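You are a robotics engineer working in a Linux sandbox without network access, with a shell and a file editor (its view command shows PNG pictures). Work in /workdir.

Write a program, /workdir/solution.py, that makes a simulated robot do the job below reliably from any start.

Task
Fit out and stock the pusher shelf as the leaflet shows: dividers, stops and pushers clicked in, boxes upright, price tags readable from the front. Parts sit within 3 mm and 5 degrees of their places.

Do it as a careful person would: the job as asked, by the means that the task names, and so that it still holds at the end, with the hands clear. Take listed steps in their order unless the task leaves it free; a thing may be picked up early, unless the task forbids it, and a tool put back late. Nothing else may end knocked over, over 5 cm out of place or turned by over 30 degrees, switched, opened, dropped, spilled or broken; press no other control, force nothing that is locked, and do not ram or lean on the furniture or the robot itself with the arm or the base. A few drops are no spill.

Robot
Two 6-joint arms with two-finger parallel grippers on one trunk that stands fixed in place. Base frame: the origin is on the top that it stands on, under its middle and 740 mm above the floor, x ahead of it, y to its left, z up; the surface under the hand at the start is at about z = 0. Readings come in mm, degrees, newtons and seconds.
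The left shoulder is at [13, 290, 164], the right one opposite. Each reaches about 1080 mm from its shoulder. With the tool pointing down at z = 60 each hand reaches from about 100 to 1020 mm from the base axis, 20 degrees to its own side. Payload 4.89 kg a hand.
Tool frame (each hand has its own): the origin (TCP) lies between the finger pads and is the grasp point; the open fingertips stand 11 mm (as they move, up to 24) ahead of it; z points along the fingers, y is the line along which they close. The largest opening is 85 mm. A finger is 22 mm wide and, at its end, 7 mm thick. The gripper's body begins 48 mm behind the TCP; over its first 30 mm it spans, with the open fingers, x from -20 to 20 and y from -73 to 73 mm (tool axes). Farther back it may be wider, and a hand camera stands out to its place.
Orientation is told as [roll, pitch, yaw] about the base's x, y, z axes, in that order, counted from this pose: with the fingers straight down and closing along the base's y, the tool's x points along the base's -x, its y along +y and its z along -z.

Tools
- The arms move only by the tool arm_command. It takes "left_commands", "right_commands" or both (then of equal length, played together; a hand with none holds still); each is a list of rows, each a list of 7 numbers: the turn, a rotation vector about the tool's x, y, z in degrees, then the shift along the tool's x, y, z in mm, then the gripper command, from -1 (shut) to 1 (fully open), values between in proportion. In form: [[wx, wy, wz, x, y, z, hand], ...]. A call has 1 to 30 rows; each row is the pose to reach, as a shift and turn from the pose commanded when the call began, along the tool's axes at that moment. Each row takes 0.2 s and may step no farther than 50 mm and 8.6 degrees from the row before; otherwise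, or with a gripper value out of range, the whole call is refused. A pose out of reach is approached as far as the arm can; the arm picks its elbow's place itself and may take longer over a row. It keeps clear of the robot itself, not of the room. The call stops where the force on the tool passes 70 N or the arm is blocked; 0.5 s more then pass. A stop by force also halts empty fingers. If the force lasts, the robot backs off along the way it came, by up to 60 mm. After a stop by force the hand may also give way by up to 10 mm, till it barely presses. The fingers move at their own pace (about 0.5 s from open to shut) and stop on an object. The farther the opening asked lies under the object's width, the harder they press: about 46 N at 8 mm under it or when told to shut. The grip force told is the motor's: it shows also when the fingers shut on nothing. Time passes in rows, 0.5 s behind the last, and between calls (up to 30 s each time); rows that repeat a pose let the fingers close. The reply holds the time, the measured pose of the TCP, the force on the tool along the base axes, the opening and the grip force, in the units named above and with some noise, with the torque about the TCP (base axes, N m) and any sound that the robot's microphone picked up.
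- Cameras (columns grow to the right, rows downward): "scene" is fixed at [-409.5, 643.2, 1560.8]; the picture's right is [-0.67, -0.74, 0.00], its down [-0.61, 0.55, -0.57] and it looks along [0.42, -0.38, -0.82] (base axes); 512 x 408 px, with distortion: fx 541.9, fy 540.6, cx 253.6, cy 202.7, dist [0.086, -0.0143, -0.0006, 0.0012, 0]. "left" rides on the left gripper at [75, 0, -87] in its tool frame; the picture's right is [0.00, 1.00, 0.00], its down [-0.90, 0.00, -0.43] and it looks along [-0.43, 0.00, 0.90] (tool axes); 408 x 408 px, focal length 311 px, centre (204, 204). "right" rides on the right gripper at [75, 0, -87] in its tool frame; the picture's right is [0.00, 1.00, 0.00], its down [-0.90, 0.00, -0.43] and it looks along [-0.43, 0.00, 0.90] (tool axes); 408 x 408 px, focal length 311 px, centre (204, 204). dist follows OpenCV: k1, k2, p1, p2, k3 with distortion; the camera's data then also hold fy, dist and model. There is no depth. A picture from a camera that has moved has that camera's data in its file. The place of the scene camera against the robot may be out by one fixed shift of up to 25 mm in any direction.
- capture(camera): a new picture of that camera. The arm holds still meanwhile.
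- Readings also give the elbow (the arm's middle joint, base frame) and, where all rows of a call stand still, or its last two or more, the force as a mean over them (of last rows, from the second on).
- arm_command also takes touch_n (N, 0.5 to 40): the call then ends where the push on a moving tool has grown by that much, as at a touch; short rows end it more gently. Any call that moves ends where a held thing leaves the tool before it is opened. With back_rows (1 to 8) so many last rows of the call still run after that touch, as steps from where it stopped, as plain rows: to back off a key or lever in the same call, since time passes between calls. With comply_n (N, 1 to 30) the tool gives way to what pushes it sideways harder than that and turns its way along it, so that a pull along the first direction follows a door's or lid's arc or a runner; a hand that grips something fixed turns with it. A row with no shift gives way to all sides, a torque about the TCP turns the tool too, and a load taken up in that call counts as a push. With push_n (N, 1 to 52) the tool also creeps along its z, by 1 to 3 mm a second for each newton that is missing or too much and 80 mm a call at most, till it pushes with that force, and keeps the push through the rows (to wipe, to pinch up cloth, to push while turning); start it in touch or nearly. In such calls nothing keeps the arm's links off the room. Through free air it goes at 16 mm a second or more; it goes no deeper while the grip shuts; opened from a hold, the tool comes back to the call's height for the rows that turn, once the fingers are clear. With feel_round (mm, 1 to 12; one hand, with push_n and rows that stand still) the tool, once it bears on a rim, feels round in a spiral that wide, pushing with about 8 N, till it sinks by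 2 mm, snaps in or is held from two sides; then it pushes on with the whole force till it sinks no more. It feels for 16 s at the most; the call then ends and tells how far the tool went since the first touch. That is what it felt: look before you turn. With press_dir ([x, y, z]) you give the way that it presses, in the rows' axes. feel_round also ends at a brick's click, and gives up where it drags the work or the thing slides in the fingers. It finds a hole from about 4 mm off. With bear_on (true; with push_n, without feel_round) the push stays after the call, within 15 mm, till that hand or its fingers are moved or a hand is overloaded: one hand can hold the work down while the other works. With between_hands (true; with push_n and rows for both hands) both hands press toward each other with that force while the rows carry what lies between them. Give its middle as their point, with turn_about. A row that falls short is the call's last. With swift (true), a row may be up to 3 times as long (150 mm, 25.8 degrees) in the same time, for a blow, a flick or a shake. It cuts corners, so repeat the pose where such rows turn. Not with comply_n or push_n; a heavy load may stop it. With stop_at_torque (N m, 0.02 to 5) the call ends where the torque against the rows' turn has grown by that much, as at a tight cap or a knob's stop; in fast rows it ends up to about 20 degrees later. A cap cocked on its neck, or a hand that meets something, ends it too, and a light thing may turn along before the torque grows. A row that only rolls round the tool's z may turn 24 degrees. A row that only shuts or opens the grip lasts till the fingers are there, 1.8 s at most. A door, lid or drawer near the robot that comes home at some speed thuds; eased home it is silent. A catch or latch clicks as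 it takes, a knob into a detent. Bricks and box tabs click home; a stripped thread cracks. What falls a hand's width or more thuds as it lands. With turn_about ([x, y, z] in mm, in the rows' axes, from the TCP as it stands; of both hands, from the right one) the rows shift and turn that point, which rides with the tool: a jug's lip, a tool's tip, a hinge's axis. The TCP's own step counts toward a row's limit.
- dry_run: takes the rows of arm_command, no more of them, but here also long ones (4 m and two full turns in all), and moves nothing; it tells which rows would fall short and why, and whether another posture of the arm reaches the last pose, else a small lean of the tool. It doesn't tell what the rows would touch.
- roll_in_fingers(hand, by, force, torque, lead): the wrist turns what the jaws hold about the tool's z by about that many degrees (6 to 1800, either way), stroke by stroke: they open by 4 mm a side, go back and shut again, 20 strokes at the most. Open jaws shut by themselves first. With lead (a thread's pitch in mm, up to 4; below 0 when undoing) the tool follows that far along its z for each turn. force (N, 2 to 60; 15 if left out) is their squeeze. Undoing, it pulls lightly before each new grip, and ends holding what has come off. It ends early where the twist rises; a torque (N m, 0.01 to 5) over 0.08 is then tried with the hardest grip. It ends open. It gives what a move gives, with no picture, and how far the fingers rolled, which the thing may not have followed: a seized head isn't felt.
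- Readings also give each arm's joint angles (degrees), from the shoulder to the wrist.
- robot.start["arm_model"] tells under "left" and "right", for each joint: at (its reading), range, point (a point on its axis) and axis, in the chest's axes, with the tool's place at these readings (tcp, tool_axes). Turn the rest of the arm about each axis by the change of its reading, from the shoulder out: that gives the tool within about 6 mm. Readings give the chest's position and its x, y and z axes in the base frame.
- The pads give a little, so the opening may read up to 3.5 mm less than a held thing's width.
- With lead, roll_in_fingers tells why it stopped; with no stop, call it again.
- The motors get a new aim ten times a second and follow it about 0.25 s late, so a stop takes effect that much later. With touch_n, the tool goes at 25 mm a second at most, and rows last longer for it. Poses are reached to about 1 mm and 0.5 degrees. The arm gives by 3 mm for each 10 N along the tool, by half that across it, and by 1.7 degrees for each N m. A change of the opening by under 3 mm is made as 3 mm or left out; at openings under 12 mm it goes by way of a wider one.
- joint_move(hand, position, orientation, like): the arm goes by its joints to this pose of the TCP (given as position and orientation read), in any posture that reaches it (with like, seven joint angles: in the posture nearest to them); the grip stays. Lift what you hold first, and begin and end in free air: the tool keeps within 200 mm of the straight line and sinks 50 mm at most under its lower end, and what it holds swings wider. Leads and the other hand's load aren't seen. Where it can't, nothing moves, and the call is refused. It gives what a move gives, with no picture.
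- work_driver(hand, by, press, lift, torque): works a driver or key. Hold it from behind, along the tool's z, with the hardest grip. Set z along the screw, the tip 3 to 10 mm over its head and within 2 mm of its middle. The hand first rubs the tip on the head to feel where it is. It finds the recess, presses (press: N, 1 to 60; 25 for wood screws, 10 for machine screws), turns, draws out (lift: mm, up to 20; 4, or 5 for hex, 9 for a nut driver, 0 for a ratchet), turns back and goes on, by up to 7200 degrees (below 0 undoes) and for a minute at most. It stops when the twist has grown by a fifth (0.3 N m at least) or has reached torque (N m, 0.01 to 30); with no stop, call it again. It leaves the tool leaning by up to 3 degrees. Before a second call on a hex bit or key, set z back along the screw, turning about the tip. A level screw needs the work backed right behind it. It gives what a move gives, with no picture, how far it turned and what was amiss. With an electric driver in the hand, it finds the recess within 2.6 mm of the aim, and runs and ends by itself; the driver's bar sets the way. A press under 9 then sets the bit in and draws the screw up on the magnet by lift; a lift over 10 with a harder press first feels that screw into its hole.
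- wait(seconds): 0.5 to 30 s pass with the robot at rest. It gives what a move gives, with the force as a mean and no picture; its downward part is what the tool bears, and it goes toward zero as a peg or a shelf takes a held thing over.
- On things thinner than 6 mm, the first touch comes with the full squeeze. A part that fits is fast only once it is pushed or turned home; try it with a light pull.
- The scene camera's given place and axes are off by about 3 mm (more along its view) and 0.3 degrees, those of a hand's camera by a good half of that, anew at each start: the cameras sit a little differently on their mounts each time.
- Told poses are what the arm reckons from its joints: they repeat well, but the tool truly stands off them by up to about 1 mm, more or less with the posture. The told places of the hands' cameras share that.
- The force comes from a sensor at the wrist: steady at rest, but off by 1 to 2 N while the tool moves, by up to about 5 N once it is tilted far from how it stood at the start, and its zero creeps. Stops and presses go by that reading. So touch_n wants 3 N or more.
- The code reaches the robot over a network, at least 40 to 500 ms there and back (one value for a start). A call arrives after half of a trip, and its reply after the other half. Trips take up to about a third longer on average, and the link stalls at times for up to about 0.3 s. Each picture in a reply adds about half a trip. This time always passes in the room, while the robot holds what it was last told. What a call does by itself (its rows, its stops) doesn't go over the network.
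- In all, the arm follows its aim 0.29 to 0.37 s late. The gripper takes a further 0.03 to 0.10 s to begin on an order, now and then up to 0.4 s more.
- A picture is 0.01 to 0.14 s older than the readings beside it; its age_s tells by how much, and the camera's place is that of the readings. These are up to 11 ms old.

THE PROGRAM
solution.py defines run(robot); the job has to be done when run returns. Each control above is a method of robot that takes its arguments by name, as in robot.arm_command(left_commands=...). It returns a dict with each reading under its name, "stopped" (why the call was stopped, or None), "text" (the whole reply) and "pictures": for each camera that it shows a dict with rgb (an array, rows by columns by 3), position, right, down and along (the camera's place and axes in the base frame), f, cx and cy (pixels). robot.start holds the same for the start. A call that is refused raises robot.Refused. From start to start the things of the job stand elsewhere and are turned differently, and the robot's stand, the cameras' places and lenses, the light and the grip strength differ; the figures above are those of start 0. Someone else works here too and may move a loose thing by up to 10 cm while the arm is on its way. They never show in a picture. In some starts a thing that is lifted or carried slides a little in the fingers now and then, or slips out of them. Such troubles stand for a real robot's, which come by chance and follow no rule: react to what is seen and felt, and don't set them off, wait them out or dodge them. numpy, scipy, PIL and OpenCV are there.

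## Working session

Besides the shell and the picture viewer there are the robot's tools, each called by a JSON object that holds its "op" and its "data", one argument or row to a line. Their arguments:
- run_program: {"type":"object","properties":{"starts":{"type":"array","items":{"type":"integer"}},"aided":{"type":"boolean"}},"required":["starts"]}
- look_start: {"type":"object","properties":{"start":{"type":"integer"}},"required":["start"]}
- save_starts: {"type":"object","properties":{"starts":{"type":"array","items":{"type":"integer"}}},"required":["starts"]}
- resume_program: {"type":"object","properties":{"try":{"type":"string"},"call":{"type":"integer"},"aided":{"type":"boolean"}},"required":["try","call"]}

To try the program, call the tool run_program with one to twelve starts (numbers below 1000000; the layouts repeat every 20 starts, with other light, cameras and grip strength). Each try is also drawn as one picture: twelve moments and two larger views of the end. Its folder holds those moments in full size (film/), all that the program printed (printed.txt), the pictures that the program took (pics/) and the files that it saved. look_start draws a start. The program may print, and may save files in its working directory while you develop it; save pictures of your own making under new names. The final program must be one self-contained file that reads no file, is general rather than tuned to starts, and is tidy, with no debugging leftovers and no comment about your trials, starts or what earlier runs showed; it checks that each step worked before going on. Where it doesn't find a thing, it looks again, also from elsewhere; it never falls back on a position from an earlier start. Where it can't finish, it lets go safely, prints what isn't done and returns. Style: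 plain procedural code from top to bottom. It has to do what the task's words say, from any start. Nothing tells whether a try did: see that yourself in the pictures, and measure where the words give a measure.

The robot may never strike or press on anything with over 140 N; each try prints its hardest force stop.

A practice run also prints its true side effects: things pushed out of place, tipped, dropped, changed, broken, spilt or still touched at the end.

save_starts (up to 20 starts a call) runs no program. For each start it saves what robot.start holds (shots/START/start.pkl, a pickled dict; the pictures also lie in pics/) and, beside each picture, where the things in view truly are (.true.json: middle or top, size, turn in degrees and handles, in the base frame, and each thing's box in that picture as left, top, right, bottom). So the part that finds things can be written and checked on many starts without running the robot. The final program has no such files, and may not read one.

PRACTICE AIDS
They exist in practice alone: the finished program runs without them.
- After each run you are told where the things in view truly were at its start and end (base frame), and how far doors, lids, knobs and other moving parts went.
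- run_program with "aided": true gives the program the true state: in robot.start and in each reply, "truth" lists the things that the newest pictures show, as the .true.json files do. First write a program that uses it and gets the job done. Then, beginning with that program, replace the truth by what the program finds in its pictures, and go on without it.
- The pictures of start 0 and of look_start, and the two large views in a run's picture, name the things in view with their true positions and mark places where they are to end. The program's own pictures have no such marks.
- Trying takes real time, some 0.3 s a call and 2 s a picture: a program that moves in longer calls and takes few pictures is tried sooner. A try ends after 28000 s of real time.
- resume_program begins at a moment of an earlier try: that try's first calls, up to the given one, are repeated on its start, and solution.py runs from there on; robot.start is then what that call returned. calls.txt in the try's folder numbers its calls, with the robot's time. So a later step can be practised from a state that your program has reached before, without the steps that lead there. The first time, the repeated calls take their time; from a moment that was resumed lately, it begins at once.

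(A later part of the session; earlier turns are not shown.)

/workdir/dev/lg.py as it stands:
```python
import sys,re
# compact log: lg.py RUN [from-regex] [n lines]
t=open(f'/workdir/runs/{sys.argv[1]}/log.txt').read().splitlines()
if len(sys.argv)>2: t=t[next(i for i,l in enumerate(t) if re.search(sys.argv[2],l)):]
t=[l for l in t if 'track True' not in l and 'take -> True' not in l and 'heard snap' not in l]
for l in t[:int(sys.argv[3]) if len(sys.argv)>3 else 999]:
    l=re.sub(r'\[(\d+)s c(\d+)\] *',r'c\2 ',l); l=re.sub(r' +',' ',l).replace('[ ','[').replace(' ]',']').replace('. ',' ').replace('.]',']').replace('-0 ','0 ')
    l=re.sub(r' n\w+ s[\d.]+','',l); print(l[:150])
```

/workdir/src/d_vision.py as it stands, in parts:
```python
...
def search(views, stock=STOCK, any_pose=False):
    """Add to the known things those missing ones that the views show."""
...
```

{"op": "run_program", "data": {
  "starts": [16,2,8,11],
  "aided": true
}}

```text
start 16: the program ran to its end; ended at 1846 s after 1232 calls; force stops 0; side effects: none; picture: runs/023_start16/film.png
truly, at the start (base frame, mm): mini zip bag box middle [311.0, -246.0, 45.0], turned 175.0 degrees; mini zip bag box middle [455.0, -157.0, 45.0], turned -121.0 degrees; red price tag middle [121.0, -201.0, 8.0], turned 11.0 degrees; ice cube bag box middle [309.0, -324.0, 45.0], turned -113.0 degrees; ice cube bag box middle [457.0, -333.0, 45.0], turned -92.0 degrees; blue price tag middle [207.0, -154.0, 8.0], turned -111.0 degrees; bag clip box middle [308.0, -181.0, 45.0], turned -97.0 degrees; bag clip box middle [389.0, -123.0, 45.0], turned -105.0 degrees; green price tag middle [231.0, -293.0, 8.0], turned -77.0 degrees; shelf divider middle [204.0, 225.0, 27.0],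 turned -25.0 degrees; shelf divider middle [271.0, 288.0, 27.0], turned 0.0 degrees; shelf divider middle [330.0, 304.0, 27.0], turned 5.0 degrees; shelf divider middle [383.0, 280.0, 27.0], turned 9.0 degrees; front stop middle [139.0, 510.0, 18.0], turned -5.0 degrees; lane pusher middle [209.0, 379.0, 18.0], turned -7.0 degrees; front stop middle [234.0, 465.0, 6.0], turned 123.0 degrees
truly, at the end (base frame, mm): mini zip bag box middle [311.0, -246.0, 45.0], turned 175.0 degrees; mini zip bag box middle [455.0, -157.0, 45.0], turned -121.0 degrees; red price tag middle [232.0, 123.0, 30.0], turned -90.0 degrees; ice cube bag box middle [309.0, -324.0, 45.0], turned -113.0 degrees; ice cube bag box middle [457.0, -333.0, 45.0], turned -92.0 degrees; blue price tag middle [232.0, 52.0, 30.0], turned -90.0 degrees; bag clip box middle [308.0, -181.0, 45.0], turned -97.0 degrees; bag clip box middle [389.0, -123.0, 45.0], turned -105.0 degrees; green price tag middle [232.0, -20.0, 30.0], turned -90.0 degrees; shelf divider middle [349.0, 16.0, 49.0], turned -90.0 degrees; shelf divider middle [349.0, 88.0, 49.0], turned -90.0 degrees; shelf divider middle [349.0, -56.0, 49.0], turned 90.0 degrees; shelf divider middle [349.0, 160.0, 49.0], turned 90.0 degrees; front stop middle [139.0, 510.0, 18.0], turned -5.0 degrees; lane pusher middle [111.0, 170.0, 21.0], turned -65.0 degrees; front stop middle [277.0, 52.0, 40.0], turned 90.0 degrees
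The white divider slipped out of the left hand.
The white divider slipped out of the right hand.
The white divider slipped out of the right hand.
The white divider slipped out of the right hand.
The orange stop slipped out of the left hand.
The green tag slipped out of the right hand.
The black pusher slipped out of the right hand.
Stopped: no hand can get at a orange stop
Not done: the orange stop -46 mm back and -72 mm left of the shelf's middle.
Not done: the blue box -27 mm back and +0 mm left of the shelf's middle.
Not done: the red box -27 mm back and +72 mm left of the shelf's middle.
Not done: the green box -27 mm back and -72 mm left of the shelf's middle.
Not done: the blue box +6 mm back and +0 mm left of the shelf's middle.
Not done: the red box +6 mm back and +72 mm left of the shelf's middle.
Not done: the green box +6 mm back and -72 mm left of the shelf's middle.
Not done: the black pusher +47 mm back and +72 mm left of the shelf's middle.
Not done: the black pusher +47 mm back and +0 mm left of the shelf's middle.
Not done: the black pusher +47 mm back and -72 mm left of the shelf's middle.

start 2: the program ran to its end; ended at 1188 s after 661 calls; force stops 0; side effects: none; picture: runs/023_start2/film.png
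truly, at the start (base frame, mm): mini zip bag box middle [296.0, -250.0, 45.0], turned -84.0 degrees; mini zip bag box middle [476.0, -129.0, 45.0], turned -72.0 degrees; red price tag middle [324.0, -392.0, 8.0], turned -66.0 degrees; ice cube bag box middle [166.0, -296.0, 45.0], turned -78.0 degrees; ice cube bag box middle [480.0, -256.0, 45.0], turned -119.0 degrees; blue price tag middle [245.0, -154.0, 8.0], turned 52.0 degrees; bag clip box middle [308.0, -146.0, 45.0], turned -84.0 degrees; bag clip box middle [402.0, -150.0, 45.0], turned -140.0 degrees; green price tag middle [221.0, -226.0, 8.0], turned -84.0 degrees; shelf divider middle [130.0, 252.0, 27.0], turned -13.0 degrees; shelf divider middle [276.0, 295.0, 27.0], turned 10.0 degrees; shelf divider middle [337.0, 319.0, 27.0], turned -9.0 degrees; shelf divider middle [404.0, 277.0, 27.0], turned 7.0 degrees; front stop middle [442.0, 475.0, 18.0], turned 7.0 degrees; lane pusher middle [434.0, 396.0, 33.0], turned -92.0 degrees; leaflet middle [630.0, 35.0, 133.0], turned -92.0 degrees
truly, at the end (base frame, mm): mini zip bag box middle [296.0, 125.0, 73.0], turned -90.0 degrees; mini zip bag box middle [342.0, 264.0, 15.0], turned 100.0 degrees; red price tag middle [232.0, 124.0, 30.0], turned -91.0 degrees; ice cube bag box middle [333.0, 331.0, 45.0], turned 132.0 degrees; ice cube bag box middle [297.0, 52.0, 73.0], turned -90.0 degrees; blue price tag middle [232.0, 51.0, 30.0], turned -90.0 degrees; bag clip box middle [297.0, -20.0, 73.0], turned -90.0 degrees; bag clip box middle [402.0, -150.0, 45.0], turned -140.0 degrees; green price tag middle [232.0, -20.0, 30.0], turned -90.0 degrees; shelf divider middle [349.0, 160.0, 49.0], turned -90.0 degrees; shelf divider middle [349.0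, 88.0, 49.0], turned 90.0 degrees; shelf divider middle [349.0, -56.0, 49.0], turned -90.0 degrees; shelf divider middle [349.0, 16.0, 49.0], turned 90.0 degrees; front stop middle [277.0, -20.0, 40.0], turned -90.0 degrees; lane pusher middle [211.0, 435.0, 33.0], turned -105.0 degrees; front stop middle [277.0, 124.0, 40.0], turned 90.0 degrees
The orange stop slipped out of the left hand.
The blue box slipped out of the right hand.
The red box slipped out of the right hand.
The red box slipped out of the right hand.
A red box doesn't sit right and is put in again.
A blue box doesn't sit right and is put in again.
The red box slipped out of the left hand.
Stopped: no hand can get at a blue box
Not done: the blue box +6 mm back and +0 mm left of the shelf's middle.
Not done: the red box +6 mm back and +72 mm left of the shelf's middle.
Not done: the green box +6 mm back and -72 mm left of the shelf's middle.
Not done: the black pusher +47 mm back and +72 mm left of the shelf's middle.
Not done: the black pusher +47 mm back and +0 mm left of the shelf's middle.
Not done: the black pusher +47 mm back and -72 mm left of the shelf's middle.

start 8: the program ran to its end; ended at 1681 s after 921 calls; force stops 0; side effects: push zip1 was dropped, not set down; push clip1 was dropped, not set down; push clip0 was dropped, not set down; push ice1 was dropped, not set down; picture: runs/023_start8/film.png
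truly, at the start (base frame, mm): mini zip bag box middle [306.0, -396.0, 45.0], turned 42.0 degrees; mini zip bag box middle [380.0, -385.0, 45.0], turned -97.0 degrees; red price tag middle [159.0, -349.0, 8.0], turned -112.0 degrees; ice cube bag box middle [309.0, -502.0, 45.0], turned 6.0 degrees; ice cube bag box middle [394.0, -528.0, 45.0], turned -76.0 degrees; blue price tag middle [258.0, -290.0, 8.0], turned -84.0 degrees; bag clip box middle [321.0, -319.0, 45.0], turned -102.0 degrees; bag clip box middle [394.0, -296.0, 45.0], turned -78.0 degrees; green price tag middle [186.0, -429.0, 8.0], turned -74.0 degrees; shelf divider middle [241.0, 168.0, 27.0], turned -6.0 degrees; shelf divider middle [303.0, 169.0, 27.0], turned 6.0 degrees; shelf divider middle [494.0, 113.0, 27.0], turned -39.0 degrees; lane pusher middle [229.0, 287.0, 33.0], turned -90.0 degrees; front stop middle [306.0, 367.0, 18.0], turned -18.0 degrees; lane pusher middle [300.0, 293.0, 33.0], turned -89.0 degrees; front stop middle [448.0, 370.0, 18.0], turned -29.0 degrees
truly, at the end (base frame, mm): mini zip bag box middle [296.0, -25.0, 73.0], turned 90.0 degrees; mini zip bag box middle [330.0, -27.0, 73.0], turned -90.0 degrees; red price tag middle [233.0, -26.0, 30.0], turned -90.0 degrees; ice cube bag box middle [296.0, -98.0, 73.0], turned 90.0 degrees; ice cube bag box middle [329.0, -99.0, 73.0], turned 90.0 degrees; blue price tag middle [233.0, -98.0, 30.0], turned -90.0 degrees; bag clip box middle [296.0, -171.0, 73.0], turned -90.0 degrees; bag clip box middle [426.0, -294.0, 30.0], turned -136.0 degrees; green price tag middle [232.0, -170.0, 30.0], turned -90.0 degrees; shelf divider middle [349.0, 10.0, 49.0], turned 90.0 degrees; shelf divider middle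 [349.0, -206.0, 49.0], turned -90.0 degrees; shelf divider middle [349.0, -134.0, 49.0], turned 90.0 degrees; shelf divider middle [349.0, -62.0, 49.0], turned -90.0 degrees; front stop middle [277.0, -170.0, 40.0], turned -90.0 degrees; lane pusher middle [229.0, 287.0, 33.0], turned -90.0 degrees; front stop middle [277.0, -26.0, 40.0], turned -90.0 degrees
The white divider slipped out of the left hand.
The white divider slipped out of the left hand.
The white divider slipped out of the left hand.
The orange stop slipped out of the left hand.
The green box slipped out of the right hand.
The green box slipped out of the right hand.
The blue box slipped out of the right hand.
The red box slipped out of the right hand.
The red box slipped out of the right hand.
The green box slipped out of the right hand.
The green box slipped out of the right hand.
Stopped: no hand can get at a green box
Not done: the green box +6 mm back and -72 mm left of the shelf's middle.
Not done: the black pusher +47 mm back and +72 mm left of the shelf's middle.
Not done: the black pusher +47 mm back and +0 mm left of the shelf's middle.
Not done: the black pusher +47 mm back and -72 mm left of the shelf's middle.

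start 11: the program ran to its end; ended at 671 s after 404 calls; force stops 3, the hardest at 70 N; side effects: none; picture: runs/023_start11/film.png
truly, at the start (base frame, mm): mini zip bag box middle [322.0, -252.0, 45.0], turned -103.0 degrees; mini zip bag box middle [404.0, -255.0, 45.0], turned -68.0 degrees; red price tag middle [228.0, -383.0, 8.0], turned -77.0 degrees; ice cube bag box middle [295.0, -374.0, 45.0], turned -126.0 degrees; ice cube bag box middle [432.0, -368.0, 45.0], turned -90.0 degrees; blue price tag middle [226.0, -142.0, 8.0], turned -104.0 degrees; bag clip box middle [295.0, -147.0, 45.0], turned 133.0 degrees; bag clip box middle [389.0, -130.0, 45.0], turned -113.0 degrees; green price tag middle [146.0, -262.0, 8.0], turned -4.0 degrees; shelf divider middle [142.0, 281.0, 27.0], turned -12.0 degrees; shelf divider middle [239.0, 299.0, 27.0], turned 27.0 degrees; shelf divider middle [318.0, 307.0, 27.0], turned -4.0 degrees; shelf divider middle [405.0, 276.0, 27.0], turned -2.0 degrees; front stop middle [181.0, 516.0, 18.0], turned -21.0 degrees; lane pusher middle [224.0, 435.0, 18.0], turned 62.0 degrees; front stop middle [372.0, 457.0, 18.0], turned 14.0 degrees
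truly, at the end (base frame, mm): mini zip bag box middle [322.0, -252.0, 45.0], turned -103.0 degrees; mini zip bag box middle [404.0, -255.0, 45.0], turned -68.0 degrees; red price tag middle [228.0, -383.0, 8.0], turned -77.0 degrees; ice cube bag box middle [295.0, -374.0, 45.0], turned -126.0 degrees; ice cube bag box middle [432.0, -368.0, 45.0], turned -90.0 degrees; blue price tag middle [226.0, -142.0, 8.0], turned -104.0 degrees; bag clip box middle [295.0, -147.0, 45.0], turned 133.0 degrees; bag clip box middle [539.0, -329.0, 45.0], turned -60.0 degrees; green price tag middle [147.0, -289.0, 8.0], turned -22.0 degrees; shelf divider middle [349.0, 106.0, 23.0], turned 89.0 degrees; shelf divider middle [349.0, 16.0, 49.0], turned 90.0 degrees; shelf divider middle [377.0, 87.0, 35.0], turned -115.0 degrees; shelf divider middle [349.0, -56.0, 49.0], turned -90.0 degrees; front stop middle [181.0, 516.0, 18.0], turned -21.0 degrees; lane pusher middle [224.0, 435.0, 18.0], turned 62.0 degrees; front stop middle [372.0, 457.0, 18.0], turned 14.0 degrees
The white divider slipped out of the left hand.
The white divider slipped out of the left hand.
The white divider slipped out of the left hand.
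The white divider slipped out of the left hand.
The green box slipped out of the right hand.
Stopped: no hand can get at a white divider
Not done: the white divider +26 mm back and +36 mm left of the shelf's middle.
Not done: the white divider +26 mm back and +108 mm left of the shelf's middle.
Not done: the red tag -91 mm back and +72 mm left of the shelf's middle.
Not done: the blue tag -91 mm back and +0 mm left of the shelf's middle.
Not done: the green tag -91 mm back and -72 mm left of the shelf's middle.
Not done: the orange stop -46 mm back and +72 mm left of the shelf's middle.
Not done: the orange stop -46 mm back and +0 mm left of the shelf's middle.
Not done: the orange stop -46 mm back and -72 mm left of the shelf's middle.
Not done: the blue box -27 mm back and +0 mm left of the shelf's middle.
Not done: the red box -27 mm back and +72 mm left of the shelf's middle.
Not done: the green box -27 mm back and -72 mm left of the shelf's middle.
Not done: the blue box +6 mm back and +0 mm left of the shelf's middle.
Not done: the red box +6 mm back and +72 mm left of the shelf's middle.
Not done: the green box +6 mm back and -72 mm left of the shelf's middle.
Not done: the black pusher +47 mm back and +72 mm left of the shelf's middle.
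Not done: the black pusher +47 mm back and +0 mm left of the shelf's middle.
Not done: the black pusher +47 mm back and -72 mm left of the shelf's middle.
```

```bash
cd /workdir; python3 dev/lg.py 023_start8 "FILL box" | grep -v -E "lower|click True|sits True|heard" | cut -c1-170
```

```text
c528 FILL box blue (-27, 0.0, 0) real 1816
c533 take right>shelf blue box (307.8,-501.4,45.0) yaw -84.3 tilt 0 w30 open42 tilt 0->0 tip[0 0 55.5] way1 cost 0.7
c551 FILL box red (-27, 72.0, 0) real 1878
c553 take right>shelf red box (304.8,-395.5,45.0) yaw -47.9 tilt 0 w30 open42 tilt 0->0 tip[0 0 57.5] way1 cost 0.7
c571 FILL box green (-27, -72.0, 0) real 1928
c573 take right>shelf green box (392.9,-296.4,45.0) yaw 11.6 tilt 0 w30 open42 tilt 0->0 tip[0 0 55.5] way1 cost 0.7
c584 DROP green box [390 -293 234] 0.02
c587 find_lost [('box', 6)]
c605 search 10 5 1s ['green box (390.3,-293.7,45.0) yaw -164.8 tilt 0 TRUE [-1 0 0] yaw 0 tilt 0/0']
c617 take right>shelf green box (319.7,-318.6,45.0) yaw 167.4 tilt 0 w30 open42 tilt 0->0 tip[0 0 55.5] way1 cost 0.7
c628 DROP green box [295 -171 235] 1.0
c631 find_lost [('box', 6)]
c644 search 11 4 1s ['green box (285.6,-162.1,43.0) yaw -88.3 tilt 90 TRUE [-30 10 9] yaw -90 tilt 0/90']
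c657 take right>hand green box (285.6,-162.1,43.0) yaw -88.3 tilt 90 w56 open68 tilt 15->52 tip[2.4 0 60.6] way1 cost 3.6
c659 find_lost [('box', 6)]
c671 search 12 5 1s ['green box (295.3,-171.3,73.0) yaw 1.8 tilt 0 TRUE [1 0 0] yaw 0 tilt 0/0']
c671 track False green box (285.6,-162.1,43.0) yaw -88.3 tilt 90 13
c671 take -> False 85.1 0.0
c674 take right>shelf green box (295.3,-171.3,73.0) yaw 1.8 tilt 0 w30 open42 tilt 0->0 tip[0 0 55.5] way1 cost 0.7
c692 FILL box blue (6, 0.0, 0) real 2227
c694 take right>shelf blue box (393.0,-527.4,45.0) yaw 13.8 tilt 0 w56 open68 tilt 15->15 tip[-0.3 0 59] way1 cost 1.4
c703 DROP blue box [398 -526 233] 0.0
c706 find_lost [('box', 7)]
c722 search 14 5 1s ['blue box (394.1,-527.0,45.0) yaw -167.2 tilt 0 TRUE [-1 0 -0] yaw 0 tilt 0/0']
c725 take right>shelf blue box (394.1,-527.0,45.0) yaw -167.2 tilt 0 w56 open68 tilt 15->15 tip[-0.3 0 59] way1 cost 1.4
c744 FILL box red (6, 72.0, 0) real 2358
c747 take right>shelf red box (379.6,-384.6,45.0) yaw -7.6 tilt 0 w56 open68 tilt 0->0 tip[0 0 79] way1 cost 5.2
c758 DROP red box [379 -384 254] 0.0
c761 find_lost [('box', 4)]
c779 search 15 5 1s ['red box (381.7,-381.5,45.0) yaw -7.2 tilt 0 TRUE [1 0 0] yaw 0 tilt 0/0']
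c783 take right>shelf red box (381.7,-381.5,45.0) yaw -7.2 tilt 0 w56 open68 tilt 0->0 tip[0 0 79] way1 cost 5.2
c795 put_on_table None
c797 DROP red box [360 -480 254] 1.0
c800 find_lost [('box', 4)]
c813 search 16 4 1s ['red box (360.2,-479.4,45.0) yaw 30.8 tilt 0 TRUE [0 -1 -0] yaw 0 tilt 0/0']
c816 take right>shelf red box (360.2,-479.4,45.0) yaw 30.8 tilt 0 w56 open68 tilt 0->0 tip[0 0 79] way1 cost 5.0
c834 FILL box green (6, -72.0, 0) real 2606
c837 take right>shelf green box (390.3,-293.7,45.0) yaw -164.8 tilt 0 w56 open68 tilt 0->0 tip[0 0 77.5] way1 cost 4.9
 stopped: stopped in row 5 (right hand): the held thing left the tool; the commanded pose is now the measured one
c849 find_lost [('box', 6)]
c867 search 17 5 1s ['green box (389.2,-288.9,45.0) yaw 30.0 tilt 0 TRUE [1 -1 0] yaw 0 tilt 0/0']
c879 take right>shelf green box (389.2,-288.9,45.0) yaw 30.0 tilt 0 w56 open68 tilt 0->0 tip[0 0 77.5] way1 cost 4.9
 stopped: stopped in row 4 (right hand): the held thing left the tool; the commanded pose is now the measured one
c891 find_lost [('box', 6)]
c909 search 18 5 1s ['green box (425.1,-294.5,28.2) yaw 133.3 tilt 91 LEAN TRUE [1 -2 0] yaw 90 tilt 90/91']
c921 END real 2840 cpu 160
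```

View /workdir/runs/023_start8/film.png

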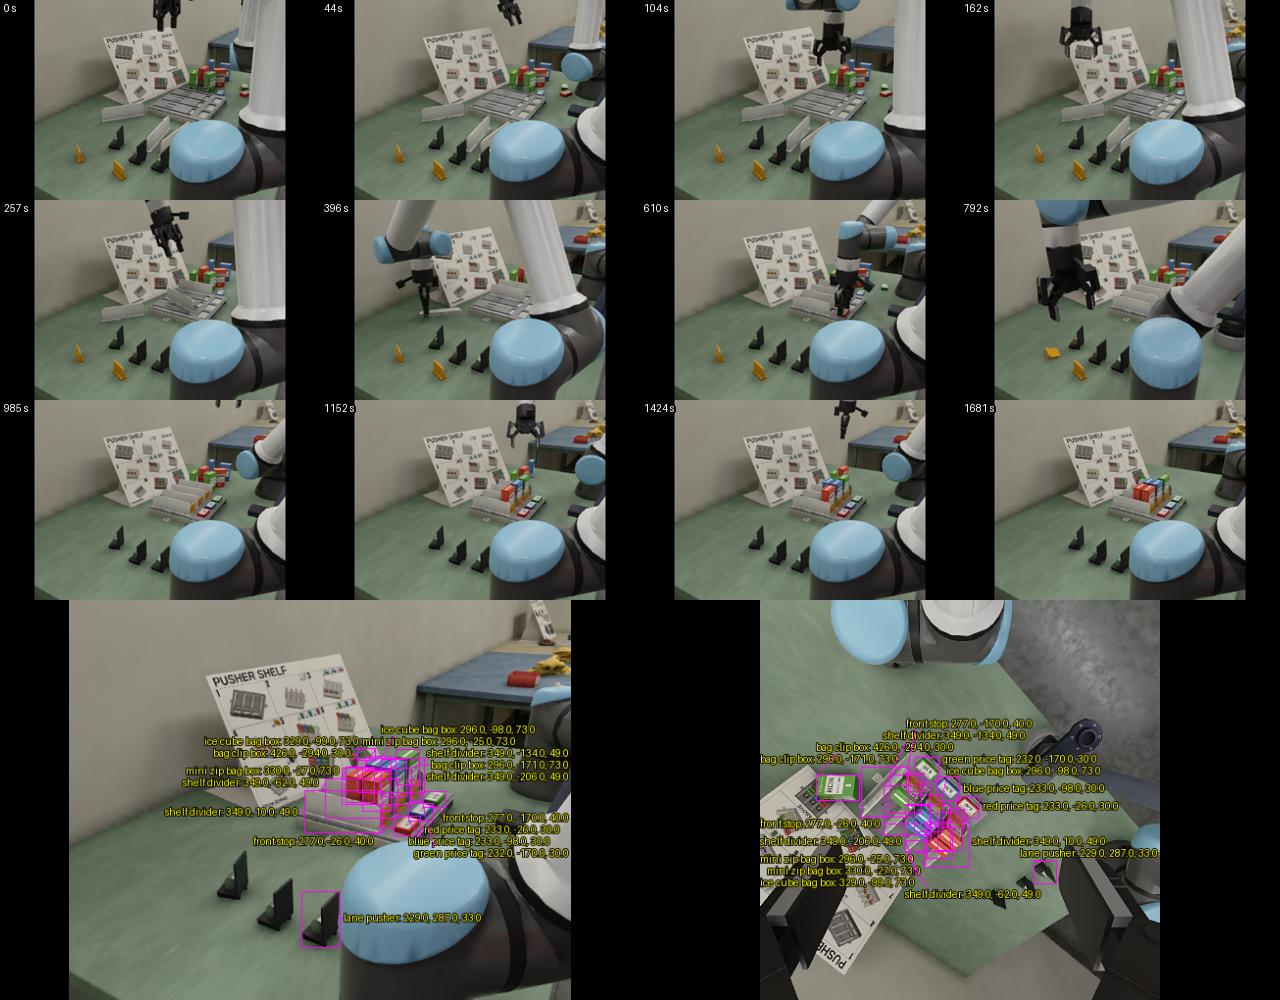

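```bash
cd /workdir && python3 dev/lg.py 023_start2 "FILL box blue \(6" | grep -v -E "click True|sits True|heard" | cut -c1-170; echo; python3 dev/lg.py 023_start2 | grep -E "DROP|left the tool"; echo ==== 11;  python3 dev/lg.py 023_start11 | grep -v -E "sits True|heard" | cut -c1-170
```

```text
c433 FILL box blue (6, 0.0, 0) real 1436
c435 take right>shelf blue box (167.1,-296.7,45.0) yaw 11.4 tilt 0 w56 open68 tilt 30->30 tip[-2.2 0 76.1] way1 cost 3.5
c449 lower -0.5 [1.0, -0.8, 1.8]
c453 FILL box red (6, 72.0, 0) real 1500
c455 take right>shelf red box (476.2,-129.0,45.0) yaw 18.3 tilt 0 w56 open68 tilt 0->0 tip[0 0 79] way1 cost 5.0
c464 DROP red box [476 -129 254] 0.0
c467 find_lost [('box', 4)]
c485 search 4 5 1s ['red box (476.7,-129.0,45.0) yaw -164.9 tilt 0 TRUE [0 0 0] yaw 0 tilt 0/0']
c497 take right>shelf red box (476.7,-129.0,45.0) yaw -164.9 tilt 0 w56 open68 tilt 0->0 tip[0 0 79] way1 cost 7.0
c508 DROP red box [330 124 254] 1.0
c511 find_lost [('box', 4)]
c527 search 5 5 1s ['red box (343.6,132.7,94.6) yaw 165.5 tilt 56 LEAN TRUE [1 0 0] yaw -5 tilt 56/56']
c537 sits False red box 3 [-1.4 3.8 0] [0 0 0] TRUE [-1 4 0] yaw 0 tilt 0/0 6
c537 sits False blue box 3 [-0.4 -3.4 0] [0 0 -3.3] TRUE [-1 -3 0] yaw -3 tilt 0/0 7
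c541 take left>table blue box (329.1,48.3,73.0) yaw -3.3 tilt 0 w56 open68 tilt 0->0 tip[0 0 75.5] way1 cost 3.4
c550 put_on_table [340 310 0]
c556 lower 0.2 [0.5, -0.5, 1.2]
c561 take left>table red box (343.6,132.7,94.6) yaw 165.5 tilt 56 w30 open42 tilt 19->38 tip[0 -12.2 64.1] way1 cost 4.0
c570 put_on_table [370 510 0]
c572 DROP red box [353 228 228] 0.19
c575 find_lost [('box', 4)]
c593 search 8 5 1s ['red box (341.8,264.2,15.0) yaw 9.8 tilt 90 TRUE [0 0 0] yaw 0 tilt 90/90']
c605 take left>shelf red box (298.0,120.0,73.0) yaw 180.0 tilt 0 w30 open42 tilt 0->0 tip[0 0 55.5] way1 cost 0.7
c619 lower 0.3 [0.2, -0.7, 0.8]
c625 take left>table black pusher (278.2,414.5,33.0) yaw 1.1 tilt 0 w18 open30 tilt 8->8 tip[1.4 0 17.5] way1 cost 3.4
c634 put_on_table [350 510 0]
c639 lower 0.3 [0.7, -0.4, 1.6]
c643 take left>table black pusher (434.8,395.5,33.0) yaw -2.0 tilt 0 w3.5 open15.5 tilt 0->0 tip[-16.2 0 35] way1 cost 3.3
c652 put_on_table [510 370 0]
c657 lower 0.0 [-0.2, -0.4, 1.1]
c661 END real 2025 cpu 89

c230 DROP orange stop [443 474 189] 0.0
c349 DROP blue box [463 -227 235] 0.1
c464 DROP red box [476 -129 254] 0.0
c508 DROP red box [330 124 254] 1.0
c572 DROP red box [353 228 228] 0.19
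==== 11
c77 survey 19 [4, 7, 6] [322.73 52.38 28] 0.09 [322.3 52.3 28]
c77 FILL divider white (26, -108.0, -6.0) real 219
c79 take left>shelf white divider (404.2,276.4,27.0) yaw -92.1 tilt 0 w3 open15 tilt 0->0 tip[0 0 24] way1 cost 0.8
c93 lower 1.1 [-0.3, -0.1, 1.0]
c94 click True [-0.2 0.1 0.1] [0 -0.2 -0.1] [-9.7, 10.6, 47.7]
c96 FILL divider white (26, -36.0, -6.0) real 305
c99 take left>shelf white divider (317.5,306.5,27.0) yaw 86.4 tilt 0 w3 open15 tilt 0->0 tip[0 0 24] way1 cost 0.8
c110 DROP white divider [333 162 203] 0.5
c113 find_lost [('divider', 2)]
c126 search 2 4 2s ['white divider (306.2,222.1,21.4) yaw 35.8 tilt 104 LEAN TRUE [0 -1 -1] yaw -36 tilt 105/104']
c129 take left>hand white divider (306.2,222.1,21.4) yaw 35.8 tilt 104 w7 open19 tilt 19->45 tip[-55 -3.5 3.5] way1 cost 4.9
 stopped: stopped in row 8 (left hand): the held thing left the tool; the commanded pose is now the measured one
c147 hand_over False
c148 find_lost [('divider', 2)]
c164 search 3 5 4s ['green tag (147.3,-289.1,8.0) yaw 68.7 tilt 0 TRUE [0 0 0] yaw -1 tilt 0/0', 'white divider (74.4,-195.6,5.2) yaw -3.9 tilt 98 TRU
c167 take left>shelf white divider (238.1,298.8,27.0) yaw -63.4 tilt 0 w3 open15 tilt 8->8 tip[-1.3 0 34.1] way1 cost 1.1
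c168 track False white divider (236.1,302.9,27.0) yaw -63.2 tilt 0 4
c168 take -> False 85.3 0.2
c171 take left>shelf white divider (236.1,302.9,27.0) yaw -63.2 tilt 0 w3 open15 tilt 7->8 tip[-1.3 0 34.1] way1 cost 1.1
c187 lower 0.8 [0.0, 0.0, 1.3]
c188 click True [0 -0.2 -0.2] [0 0.3 -0.4] [-11.2, 8.0, 48.3]
c190 FILL divider white (26, 36.0, -6.0) real 649
c194 take left>shelf white divider (140.9,281.5,27.0) yaw -101.6 tilt 0 w3 open15 tilt 22->22 tip[-3.8 0 34.8] way1 cost 1.9
c205 DROP white divider [344 88 212] 1.0
c208 find_lost [('divider', 2)]
c221 search 5 4 1s []
c239 search 6 10 1s []
c245 search 7 12 1s []
c251 search 8 13 1s []
c257 search 9 15 1s []
c263 search 10 17 1s []
c283 search 11 23 2s []
c289 search 12 25 2s []
c295 search 13 26 2s []
c301 search 14 28 2s []
c307 search 15 30 2s []
c309 take right>hand white divider (74.4,-195.6,5.2) yaw -3.9 tilt 98 w7 open19 tilt 8->45 tip[-55 -3.5 3.5] way1 cost 5.7
c324 has_slid False [0 0.1 -0] [0 0 0] 43 1.0 True 16 TRUE [1 -1 1] yaw 0 tilt 44/45
c332 hand_over True
c336 lower 10.7 [-0.5, -0.3, -0.1]
 stopped: stopped in row 10 (left hand): the force on the tool passed its limit at 70 N (the readings are from after the stop); the commanded pose is 
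 stopped: stopped in row 1 (left hand): the force on the tool passed its limit at 70 N (the readings are from after the stop); the commanded pose is n
c338 click False [2.1 0.5 -3.6] [-0.6 -0.1 0.9] [1.1, 2.2, 1.0]
 stopped: stopped in row 2 (left hand): the force on the tool passed its limit at 70 N (the readings are from after the stop); the commanded pose is n
c339 put_on_table None
c339 DROP white divider [349 89 63] 0.0
c342 find_lost [('divider', 2)]
c355 search 17 4 4s ['white divider (361.6,90.7,33.2) yaw -161.8 tilt 98 TRUE [1 -2 0] yaw -1 tilt 92/98', 'white divider (427.2,53.5,43.4) yaw -90.7 
c359 take right>table green box (388.9,-130.4,45.0) yaw 158.1 tilt 0 w30 open42 tilt 0->0 tip[0 0 55.5] way1 cost 3.1
c368 put_on_table [540 -330 0]
c368 DROP green box [389 -131 234] 0.0
c371 find_lost [('box', 6)]
c383 search 18 4 1s ['green box (388.9,-131.7,45.0) yaw 161.2 tilt 0 TRUE [0 0 0] yaw 0 tilt 0/0']
c386 take right>table green box (388.9,-131.7,45.0) yaw 161.2 tilt 0 w30 open42 tilt 0->0 tip[0 0 55.5] way1 cost 3.1
c395 put_on_table [540 -330 0]
c400 lower -0.0 [-0.9, 0.6, 0.9]
c404 END real 1659 cpu 77
```

```bash
cd /workdir && sed -n '842,849p;884,891p' runs/023_start8/moves.txt | cut -c1-230; echo; sed -n '754,757p;790,793p;823,826p' runs/023_start8/moves.txt | cut -c1-200;  echo; sed -n '333,339p' runs/023_start11/moves.txt | cut -c1-420
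```

```text
842 1528.6 right 1 [0.3, 0.0, -0.58, -0.31, 0.03, 0.06, 0.6] {} -> [390.7, -294.4, 136.5] [-0.1, -0.1, -164.2] F [0.0, -0.6, 0.6] T [0.11, -0.01, -0.01] o 68.0 0.1 None 
843 1531.1 right 4 [-0.05, 0.05, -0.03, -0.18, -0.01, 38.86, 0.6] {'touch_n': 7} -> [390.4, -294.9, 97.3] [-0.1, -0.2, -164.2] F [-0.1, -0.1, 1.2] T [0.05, -0.02, -0.02] o 68.0 0.1 None 
844 1533.1 right 1 [0.0, -0.0, -0.0, -0.0, 0.0, 0.0, 0.26] {} -> [390.4, -294.9, 97.5] [-0.1, -0.1, -164.2] F [-0.1, -0.1, 1.8] T [0.05, -0.01, -0.01] o 55.4 8.6 None 
845 1534.6 right 3 [-0.0, 0.0, 0.0, -0.03, -0.02, -16.0, 0.26] {} -> [390.1, -295.0, 113.1] [-0.1, -0.1, -164.2] F [-0.1, -0.1, -0.7] T [0.03, -0.03, -0.04] o 55.4 7.5 None 
846 1536.5 right 5 [-0.09, 0.1, 0.56, 0.27, -0.92, -139.25, 0.26] {} -> [389.8, -293.9, 253.0] [0.0, 0.1, -164.7] F [0.1, -0.4, -0.3] T [0.09, -0.01, -0.03] o 55.4 8.4 None 
847 dry_run every row is in reach
848 1538.8 right 21 [0.12, 0.01, -134.1, -10.47, -52.58, 0.17, 0.26] {} -> [384.7, -283.5, 252.5] [0.1, 0.1, -135.0] F [0.2, -0.4, 0.5] T [0.09, 0.01, -0.01] o 53.1 0.0 thud stopped in row 5 (right hand): the held thing left the t
849 1539.9 right 1 [0.0, 0.0, -0.0, 0.0, -0.0, 0.0, 0.26] {} -> [384.8, -283.5, 252.5] [0.1, 0.1, -135.0] F [-0.1, -0.3, 0.3] T [0.08, -0.04, -0.01] o 53.1 0.1 None 
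884 1605.4 right 1 [-0.07, -0.03, -0.38, -0.31, -0.4, 0.22, 0.6] {} -> [389.7, -290.2, 136.5] [-0.1, 0.0, 30.5] F [-0.3, 0.7, 0.7] T [-0.07, -0.06, -0.01] o 68.0 0.0 None 
885 1607.9 right 4 [-0.05, 0.0, 0.1, -0.14, 0.4, 38.86, 0.6] {'touch_n': 7} -> [389.4, -289.0, 97.5] [-0.1, 0.0, 30.4] F [0.0, 0.0, 1.1] T [0.02, -0.01, -0.01] o 68.0 0.1 None 
886 1610.0 right 1 [0.0, -0.0, -0.0, -0.0, 0.0, 0.0, 0.26] {} -> [389.4, -289.0, 97.9] [-0.1, 0.0, 30.4] F [-0.3, 0.2, 3.6] T [0.04, -0.01, -0.01] o 55.4 9.3 None 
887 1611.5 right 3 [0.0, 0.0, -0.0, -0.0, -0.02, -16.0, 0.26] {} -> [389.6, -288.7, 112.8] [-0.1, 0.0, 30.4] F [-0.4, 0.1, -0.6] T [0.0, -0.05, -0.05] o 55.4 9.4 None 
888 1613.4 right 5 [-0.09, 0.0, 0.38, 0.29, -0.49, -139.28, 0.26] {} -> [389.3, -290.0, 252.8] [0.4, -0.1, 29.9] F [-0.1, -0.4, -0.1] T [0.07, -0.02, -0.03] o 55.4 8.8 None 
889 dry_run every row is in reach
890 1615.4 right 4 [0.21, -0.0, 29.86, -6.8, 133.42, 0.64, 0.26] {} -> [334.6, -182.2, 252.6] [-0.2, 0.0, 2.9] F [-0.4, 0.0, 0.7] T [0.03, -0.08, -0.03] o 52.8 0.0 thud stopped in row 4 (right hand): the held thing left the tool; 
891 1616.5 right 1 [0.0, 0.0, 0.0, -0.0, 0.0, 0.0, 0.26] {} -> [334.7, -182.2, 252.6] [-0.1, 0.0, 2.9] F [-0.5, -0.3, 0.4] T [0.06, -0.09, -0.02] o 52.8 0.1 None 

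754 1374.2 right 1 [0.0, -0.0, -0.0, -0.0, 0.0, 0.0, 0.26] {} -> [379.3, -385.2, 99.8] [0.0, 0.0, -6.5] F [-0.6, -0.4, 1.3] T [0.09, -0.09, -0.02] o 55.1 7.7 None 
755 1375.7 right 3 [0.0, -0.0, 0.0, 0.0, 0.0, -16.0, 0.26] {} -> [379.2, -385.1, 114.9] [0.0, 0.0, -6.5] F [0.0, -0.3, 0.1] T [0.06, -0.01, -0.04] o 55.1 8.4 None 
756 1377.7 right 5 [0.0, 0.0, 1.03, -0.63, 0.24, -138.8, 0.26] {} -> [379.3, -385.0, 254.0] [-0.1, -0.3, -7.5] F [0.3, 0.0, -0.1] T [0.01, 0.05, -0.03] o 55.1 8.0 None 
757 dry_run every row is in reach
790 1441.5 right 1 [-0.0, -0.0, 0.0, -0.0, 0.0, 0.0, 0.26] {} -> [381.8, -381.9, 99.4] [-0.2, 0.0, 173.5] F [-0.5, -0.1, 1.2] T [0.06, -0.07, -0.02] o 55.4 5.4 None 
791 1443.0 right 3 [0.0, -0.0, 0.0, -0.01, -0.04, -16.0, 0.26] {} -> [381.8, -382.8, 114.8] [-0.2, 0.0, 173.5] F [-0.1, 0.0, -0.5] T [0.01, -0.03, -0.03] o 55.4 5.8 None 
792 1444.9 right 5 [-0.17, 0.01, 0.69, 0.1, -0.85, -138.99, 0.26] {} -> [382.4, -381.4, 254.1] [0.2, -0.2, 173.0] F [0.2, -0.2, 0.0] T [0.06, 0.0, -0.03] o 55.4 5.7 None 
793 dry_run right hand would fall short: row 17, 18, 19, 20, 21, 22, 23, 24 (row 17: joint 6 at its end (1 is at the shoulder); short by 4.0 mm and 44.0 degrees; another posture of the arm reaches the
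823 1492.8 right 1 [-0.0, -0.0, 0.0, -0.0, 0.0, 0.0, 0.26] {} -> [360.7, -479.8, 99.0] [0.3, -0.1, 31.3] F [-0.3, 0.2, 2.3] T [-0.04, -0.05, -0.02] o 55.4 8.1 None 
824 1494.3 right 3 [0.0, 0.0, -0.0, -0.02, 0.03, -16.0, 0.26] {} -> [360.5, -479.8, 114.8] [0.3, -0.1, 31.3] F [0.1, -0.3, 0.1] T [0.06, -0.01, -0.04] o 55.4 7.2 None 
825 1496.2 right 5 [0.21, 0.09, 0.4, -0.22, 0.52, -139.16, 0.26] {} -> [360.4, -479.9, 253.9] [-0.1, 0.1, 30.9] F [-0.4, 0.2, 0.0] T [-0.01, -0.06, -0.03] o 55.4 7.5 None 
826 dry_run every row is in reach

333 dry_run every row is in reach
334 551.0 left 12 [-40.36, -23.57, -56.89, 66.39, 198.61, -208.31, -1.0] {} -> [349.4, 88.6, 203.6] [0.1, 0.0, 0.0] F [-0.7, -0.4, -0.4] T [0.05, -0.11, -0.01] o 2.7 46.6 None 
335 552.5 left 3 [0.05, 0.05, -0.03, -0.06, -0.13, 95.16, -1.0] {} -> [349.7, 88.3, 108.1] [0.1, 0.1, -0.1] F [-0.5, 0.2, 0.0] T [-0.03, -0.07, -0.01] o 2.7 46.4 None 
336 554.9 left 3 [0.05, -0.0, -0.08, 0.12, 0.08, 28.91, -1.0] {'touch_n': 4} -> [349.9, 88.5, 81.0] [0.1, 0.0, -0.1] F [-0.5, -0.3, -0.1] T [0.05, -0.07, -0.02] o 2.7 46.4 None stopped in row 3 (left hand): the force on the tool changed by as much as was asked; the commanded pose now lies on the row's line, as far along as the tool got
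337 558.4 left 10 [0.0, -0.0, 0.0, 0.0, 0.0, 0.0, -1.0] {'push_n': 48, 'feel_round': 4, 'press_dir': [1.2246470514864542e-16, -0.0017453283658983088, 0.9999984769132877]} -> [348.2, 90.2, 63.5] [0.0, 1.0, 0.6] F [-0.4, -0.3, -4.1] T [-0.11, -0.09, -0.09] o 2.7 46.4 None stopped in row 10 (left hand): the force on the tool passed its limit at 70 N (the readings are from after the stop); the commanded pose is now the m
338 559.6 left 10 [0.0, -0.0, -0.0, 0.0, 0.0, -0.0, -1.0] {'push_n': 48, 'press_dir': [1.2246470514864542e-16, -0.0017453283658983088, 0.9999984769132877]} -> [351.4, 89.5, 66.7] [-0.6, 0.0, 1.0] F [1.1, 2.2, 1.0] T [-0.17, 0.0, 0.01] o 3.2 46.7 None stopped in row 1 (left hand): the force on the tool passed its limit at 70 N (the readings are from after the stop); the commanded pose is now the measured one
339 561.3 left 5 [-0.6, 0.1, 0.94, 2.05, -2.39, -136.56, -1.0] {} -> [349.9, 89.1, 62.7] [0.1, 1.3, 0.5] F [-5.9, 4.9, 26.4] T [0.38, -0.49, 0.13] o 3.2 50.5 None stopped in row 2 (left hand): the force on the tool passed its limit at 70 N (the readings are from after the stop); the commanded pose is now the measured one
```

```bash
cd /workdir && python3 dev/lg.py 023_start16 "FILL stop" | grep -v -E "sits True|heard|lower" | cut -c1-150 | head -70
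```

```text
c662 FILL stop orange (-46, 72.0, -6.0) real 2058
c664 take left>shelf orange stop (550.0,510.0,18.0) yaw 180.0 tilt 0 w4.2 open16.2 tilt 0->0 tip[0 0 10] way1 cost 1.1
c679 click True [-0.4 -0.2 0.2] [0 0.2 -0.2] [-10.2, 7.4, 46.8]
c681 FILL stop orange (-46, 0.0, -6.0) real 2117
c683 take left>table orange stop (138.0,509.4,18.0) yaw -94.9 tilt 0 w46 open58 tilt 45->45 tip[0.7 0 9.3] way2 cost 8.2
c692 take -> False 58.0 0.1
c819 take left>table black pusher (303.5,429.4,33.0) yaw 1.4 tilt 0 w3.5 open15.5 tilt 8->8 tip[-16.2 -2 40.1] way1 cost 2.9
c828 put_on_table [350 320 0]
c839 take left>table orange stop (137.4,509.3,18.0) yaw -94.5 tilt 0 w46 open58 tilt 38->38 tip[0.6 0 9.2] way2 cost 9.5
c843 take -> False 85.3 0.1
c908 take left>table orange stop (233.1,464.6,5.6) yaw 33.3 tilt 101 w46 open58 tilt 19->19 tip[1 0 9.9] way1 cost 12.0
c917 put_on_table [332 510 9]
c960 take left>table orange stop (137.5,509.8,18.0) yaw -94.3 tilt 0 w4.2 open16.2 tilt 60->60 tip[0 -0.9 24.5] way2 cost 14.3
c964 take -> False 85.3 0.1
c1011 take left>hand orange stop (350.0,510.0,5.6) yaw -0.0 tilt 101 w46 open58 tilt 4->52 tip[4.3 0 11.2] way1 cost 2.7
c1027 has_slid False [0 0 0] [0 0 -0] 0 0.0 False 14 TRUE [0 1 -0] yaw 0 tilt 52/52
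c1035 hand_over True
c1041 click True [0.2 0 0.5] [0 -0.1 0] [-9.3, -10.6, 48.9]
c1043 FILL stop orange (-46, -72.0, -6.0) real 2814
c1083 take left>table orange stop (138.0,509.5,18.0) yaw -94.4 tilt 0 w4.2 open16.2 tilt 60->60 tip[0 -0.9 24.5] way2 cost 14.1
c1087 take -> False 84.7 0.1
c1145 take right>table black pusher (208.9,378.6,18.0) yaw 82.9 tilt 90 w18 open30 tilt 38->52 tip[-5.6 0 22.7] way2 cost 11.6
c1154 put_on_table [120 -120 0]
c1156 DROP black pusher [179 162 188] 0.27
c1159 find_lost [('pusher', 3)]
c1175 search 15 5 2s ['black pusher (111.5,169.5,20.4) yaw 114.3 tilt 90 TRUE [1 1 -0] yaw -89 tilt 90/90']
c1232 END real 3137 cpu 280
```

```bash
cd /workdir && ls runs/023_start8 | grep -v pkl; for d in runs/0*; do [ -f $d/log.txt ] || continue; python3 - "$d" <<'EOF'
import sys,re
d=sys.argv[1]; L=open(d+'/log.txt').read().splitlines(); last=None; n=0; out=[]
for l in L:
    if re.search(r'take (left|right)',l): last=l
    if 'take -> True' in l: n+=1
    if 'left the tool' in l and last: out.append(re.sub(r'.*take \S+ (?:\S+ )?(\w+ \w+) \(.*(w[\d.]+) .*(tip\[.*\]).*',r'\1 \2 \3',last)[:60])
if n>8: print(d[5:],n,[re.sub(' +',' ',o) for o in out])
EOF
done
```

```text
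calls.txt
film
film.png
log.txt
moves.txt
pics
printed.txt
solution.py
014_start19 17 []
014_start5 17 []
014_start7 18 []
015_start0 20 []
015_start1 19 []
015_start13 13 ['blue box w56 tip[ 0. 0. 55.5]']
015_start16 23 []
015_start19 18 []
015_start3 20 []
015_start5 19 ['white divider w3 tip[ 0. 0. 24.]', 'white divider w7 tip[-55. -3.5 3.5]', 'black pusher w38 tip[-7.9 0. 13.7]', 'black pusher w18 tip[ 1.1 0. 15.1]']
015_start7 21 []
021_start13 20 []
021_start16 12 []
021_start19 20 []
021_start5 24 []
023_start16 19 []
023_start2 24 []
023_start8 26 ['white divider w3 tip[ 0. 0. 24.]', 'orange stop w4.2 tip[ 0. -0. 10.]', 'green box w56 tip[ 0. 0. 77.5]', 'green box w56 tip[ 0. 0. 77.5]']
```

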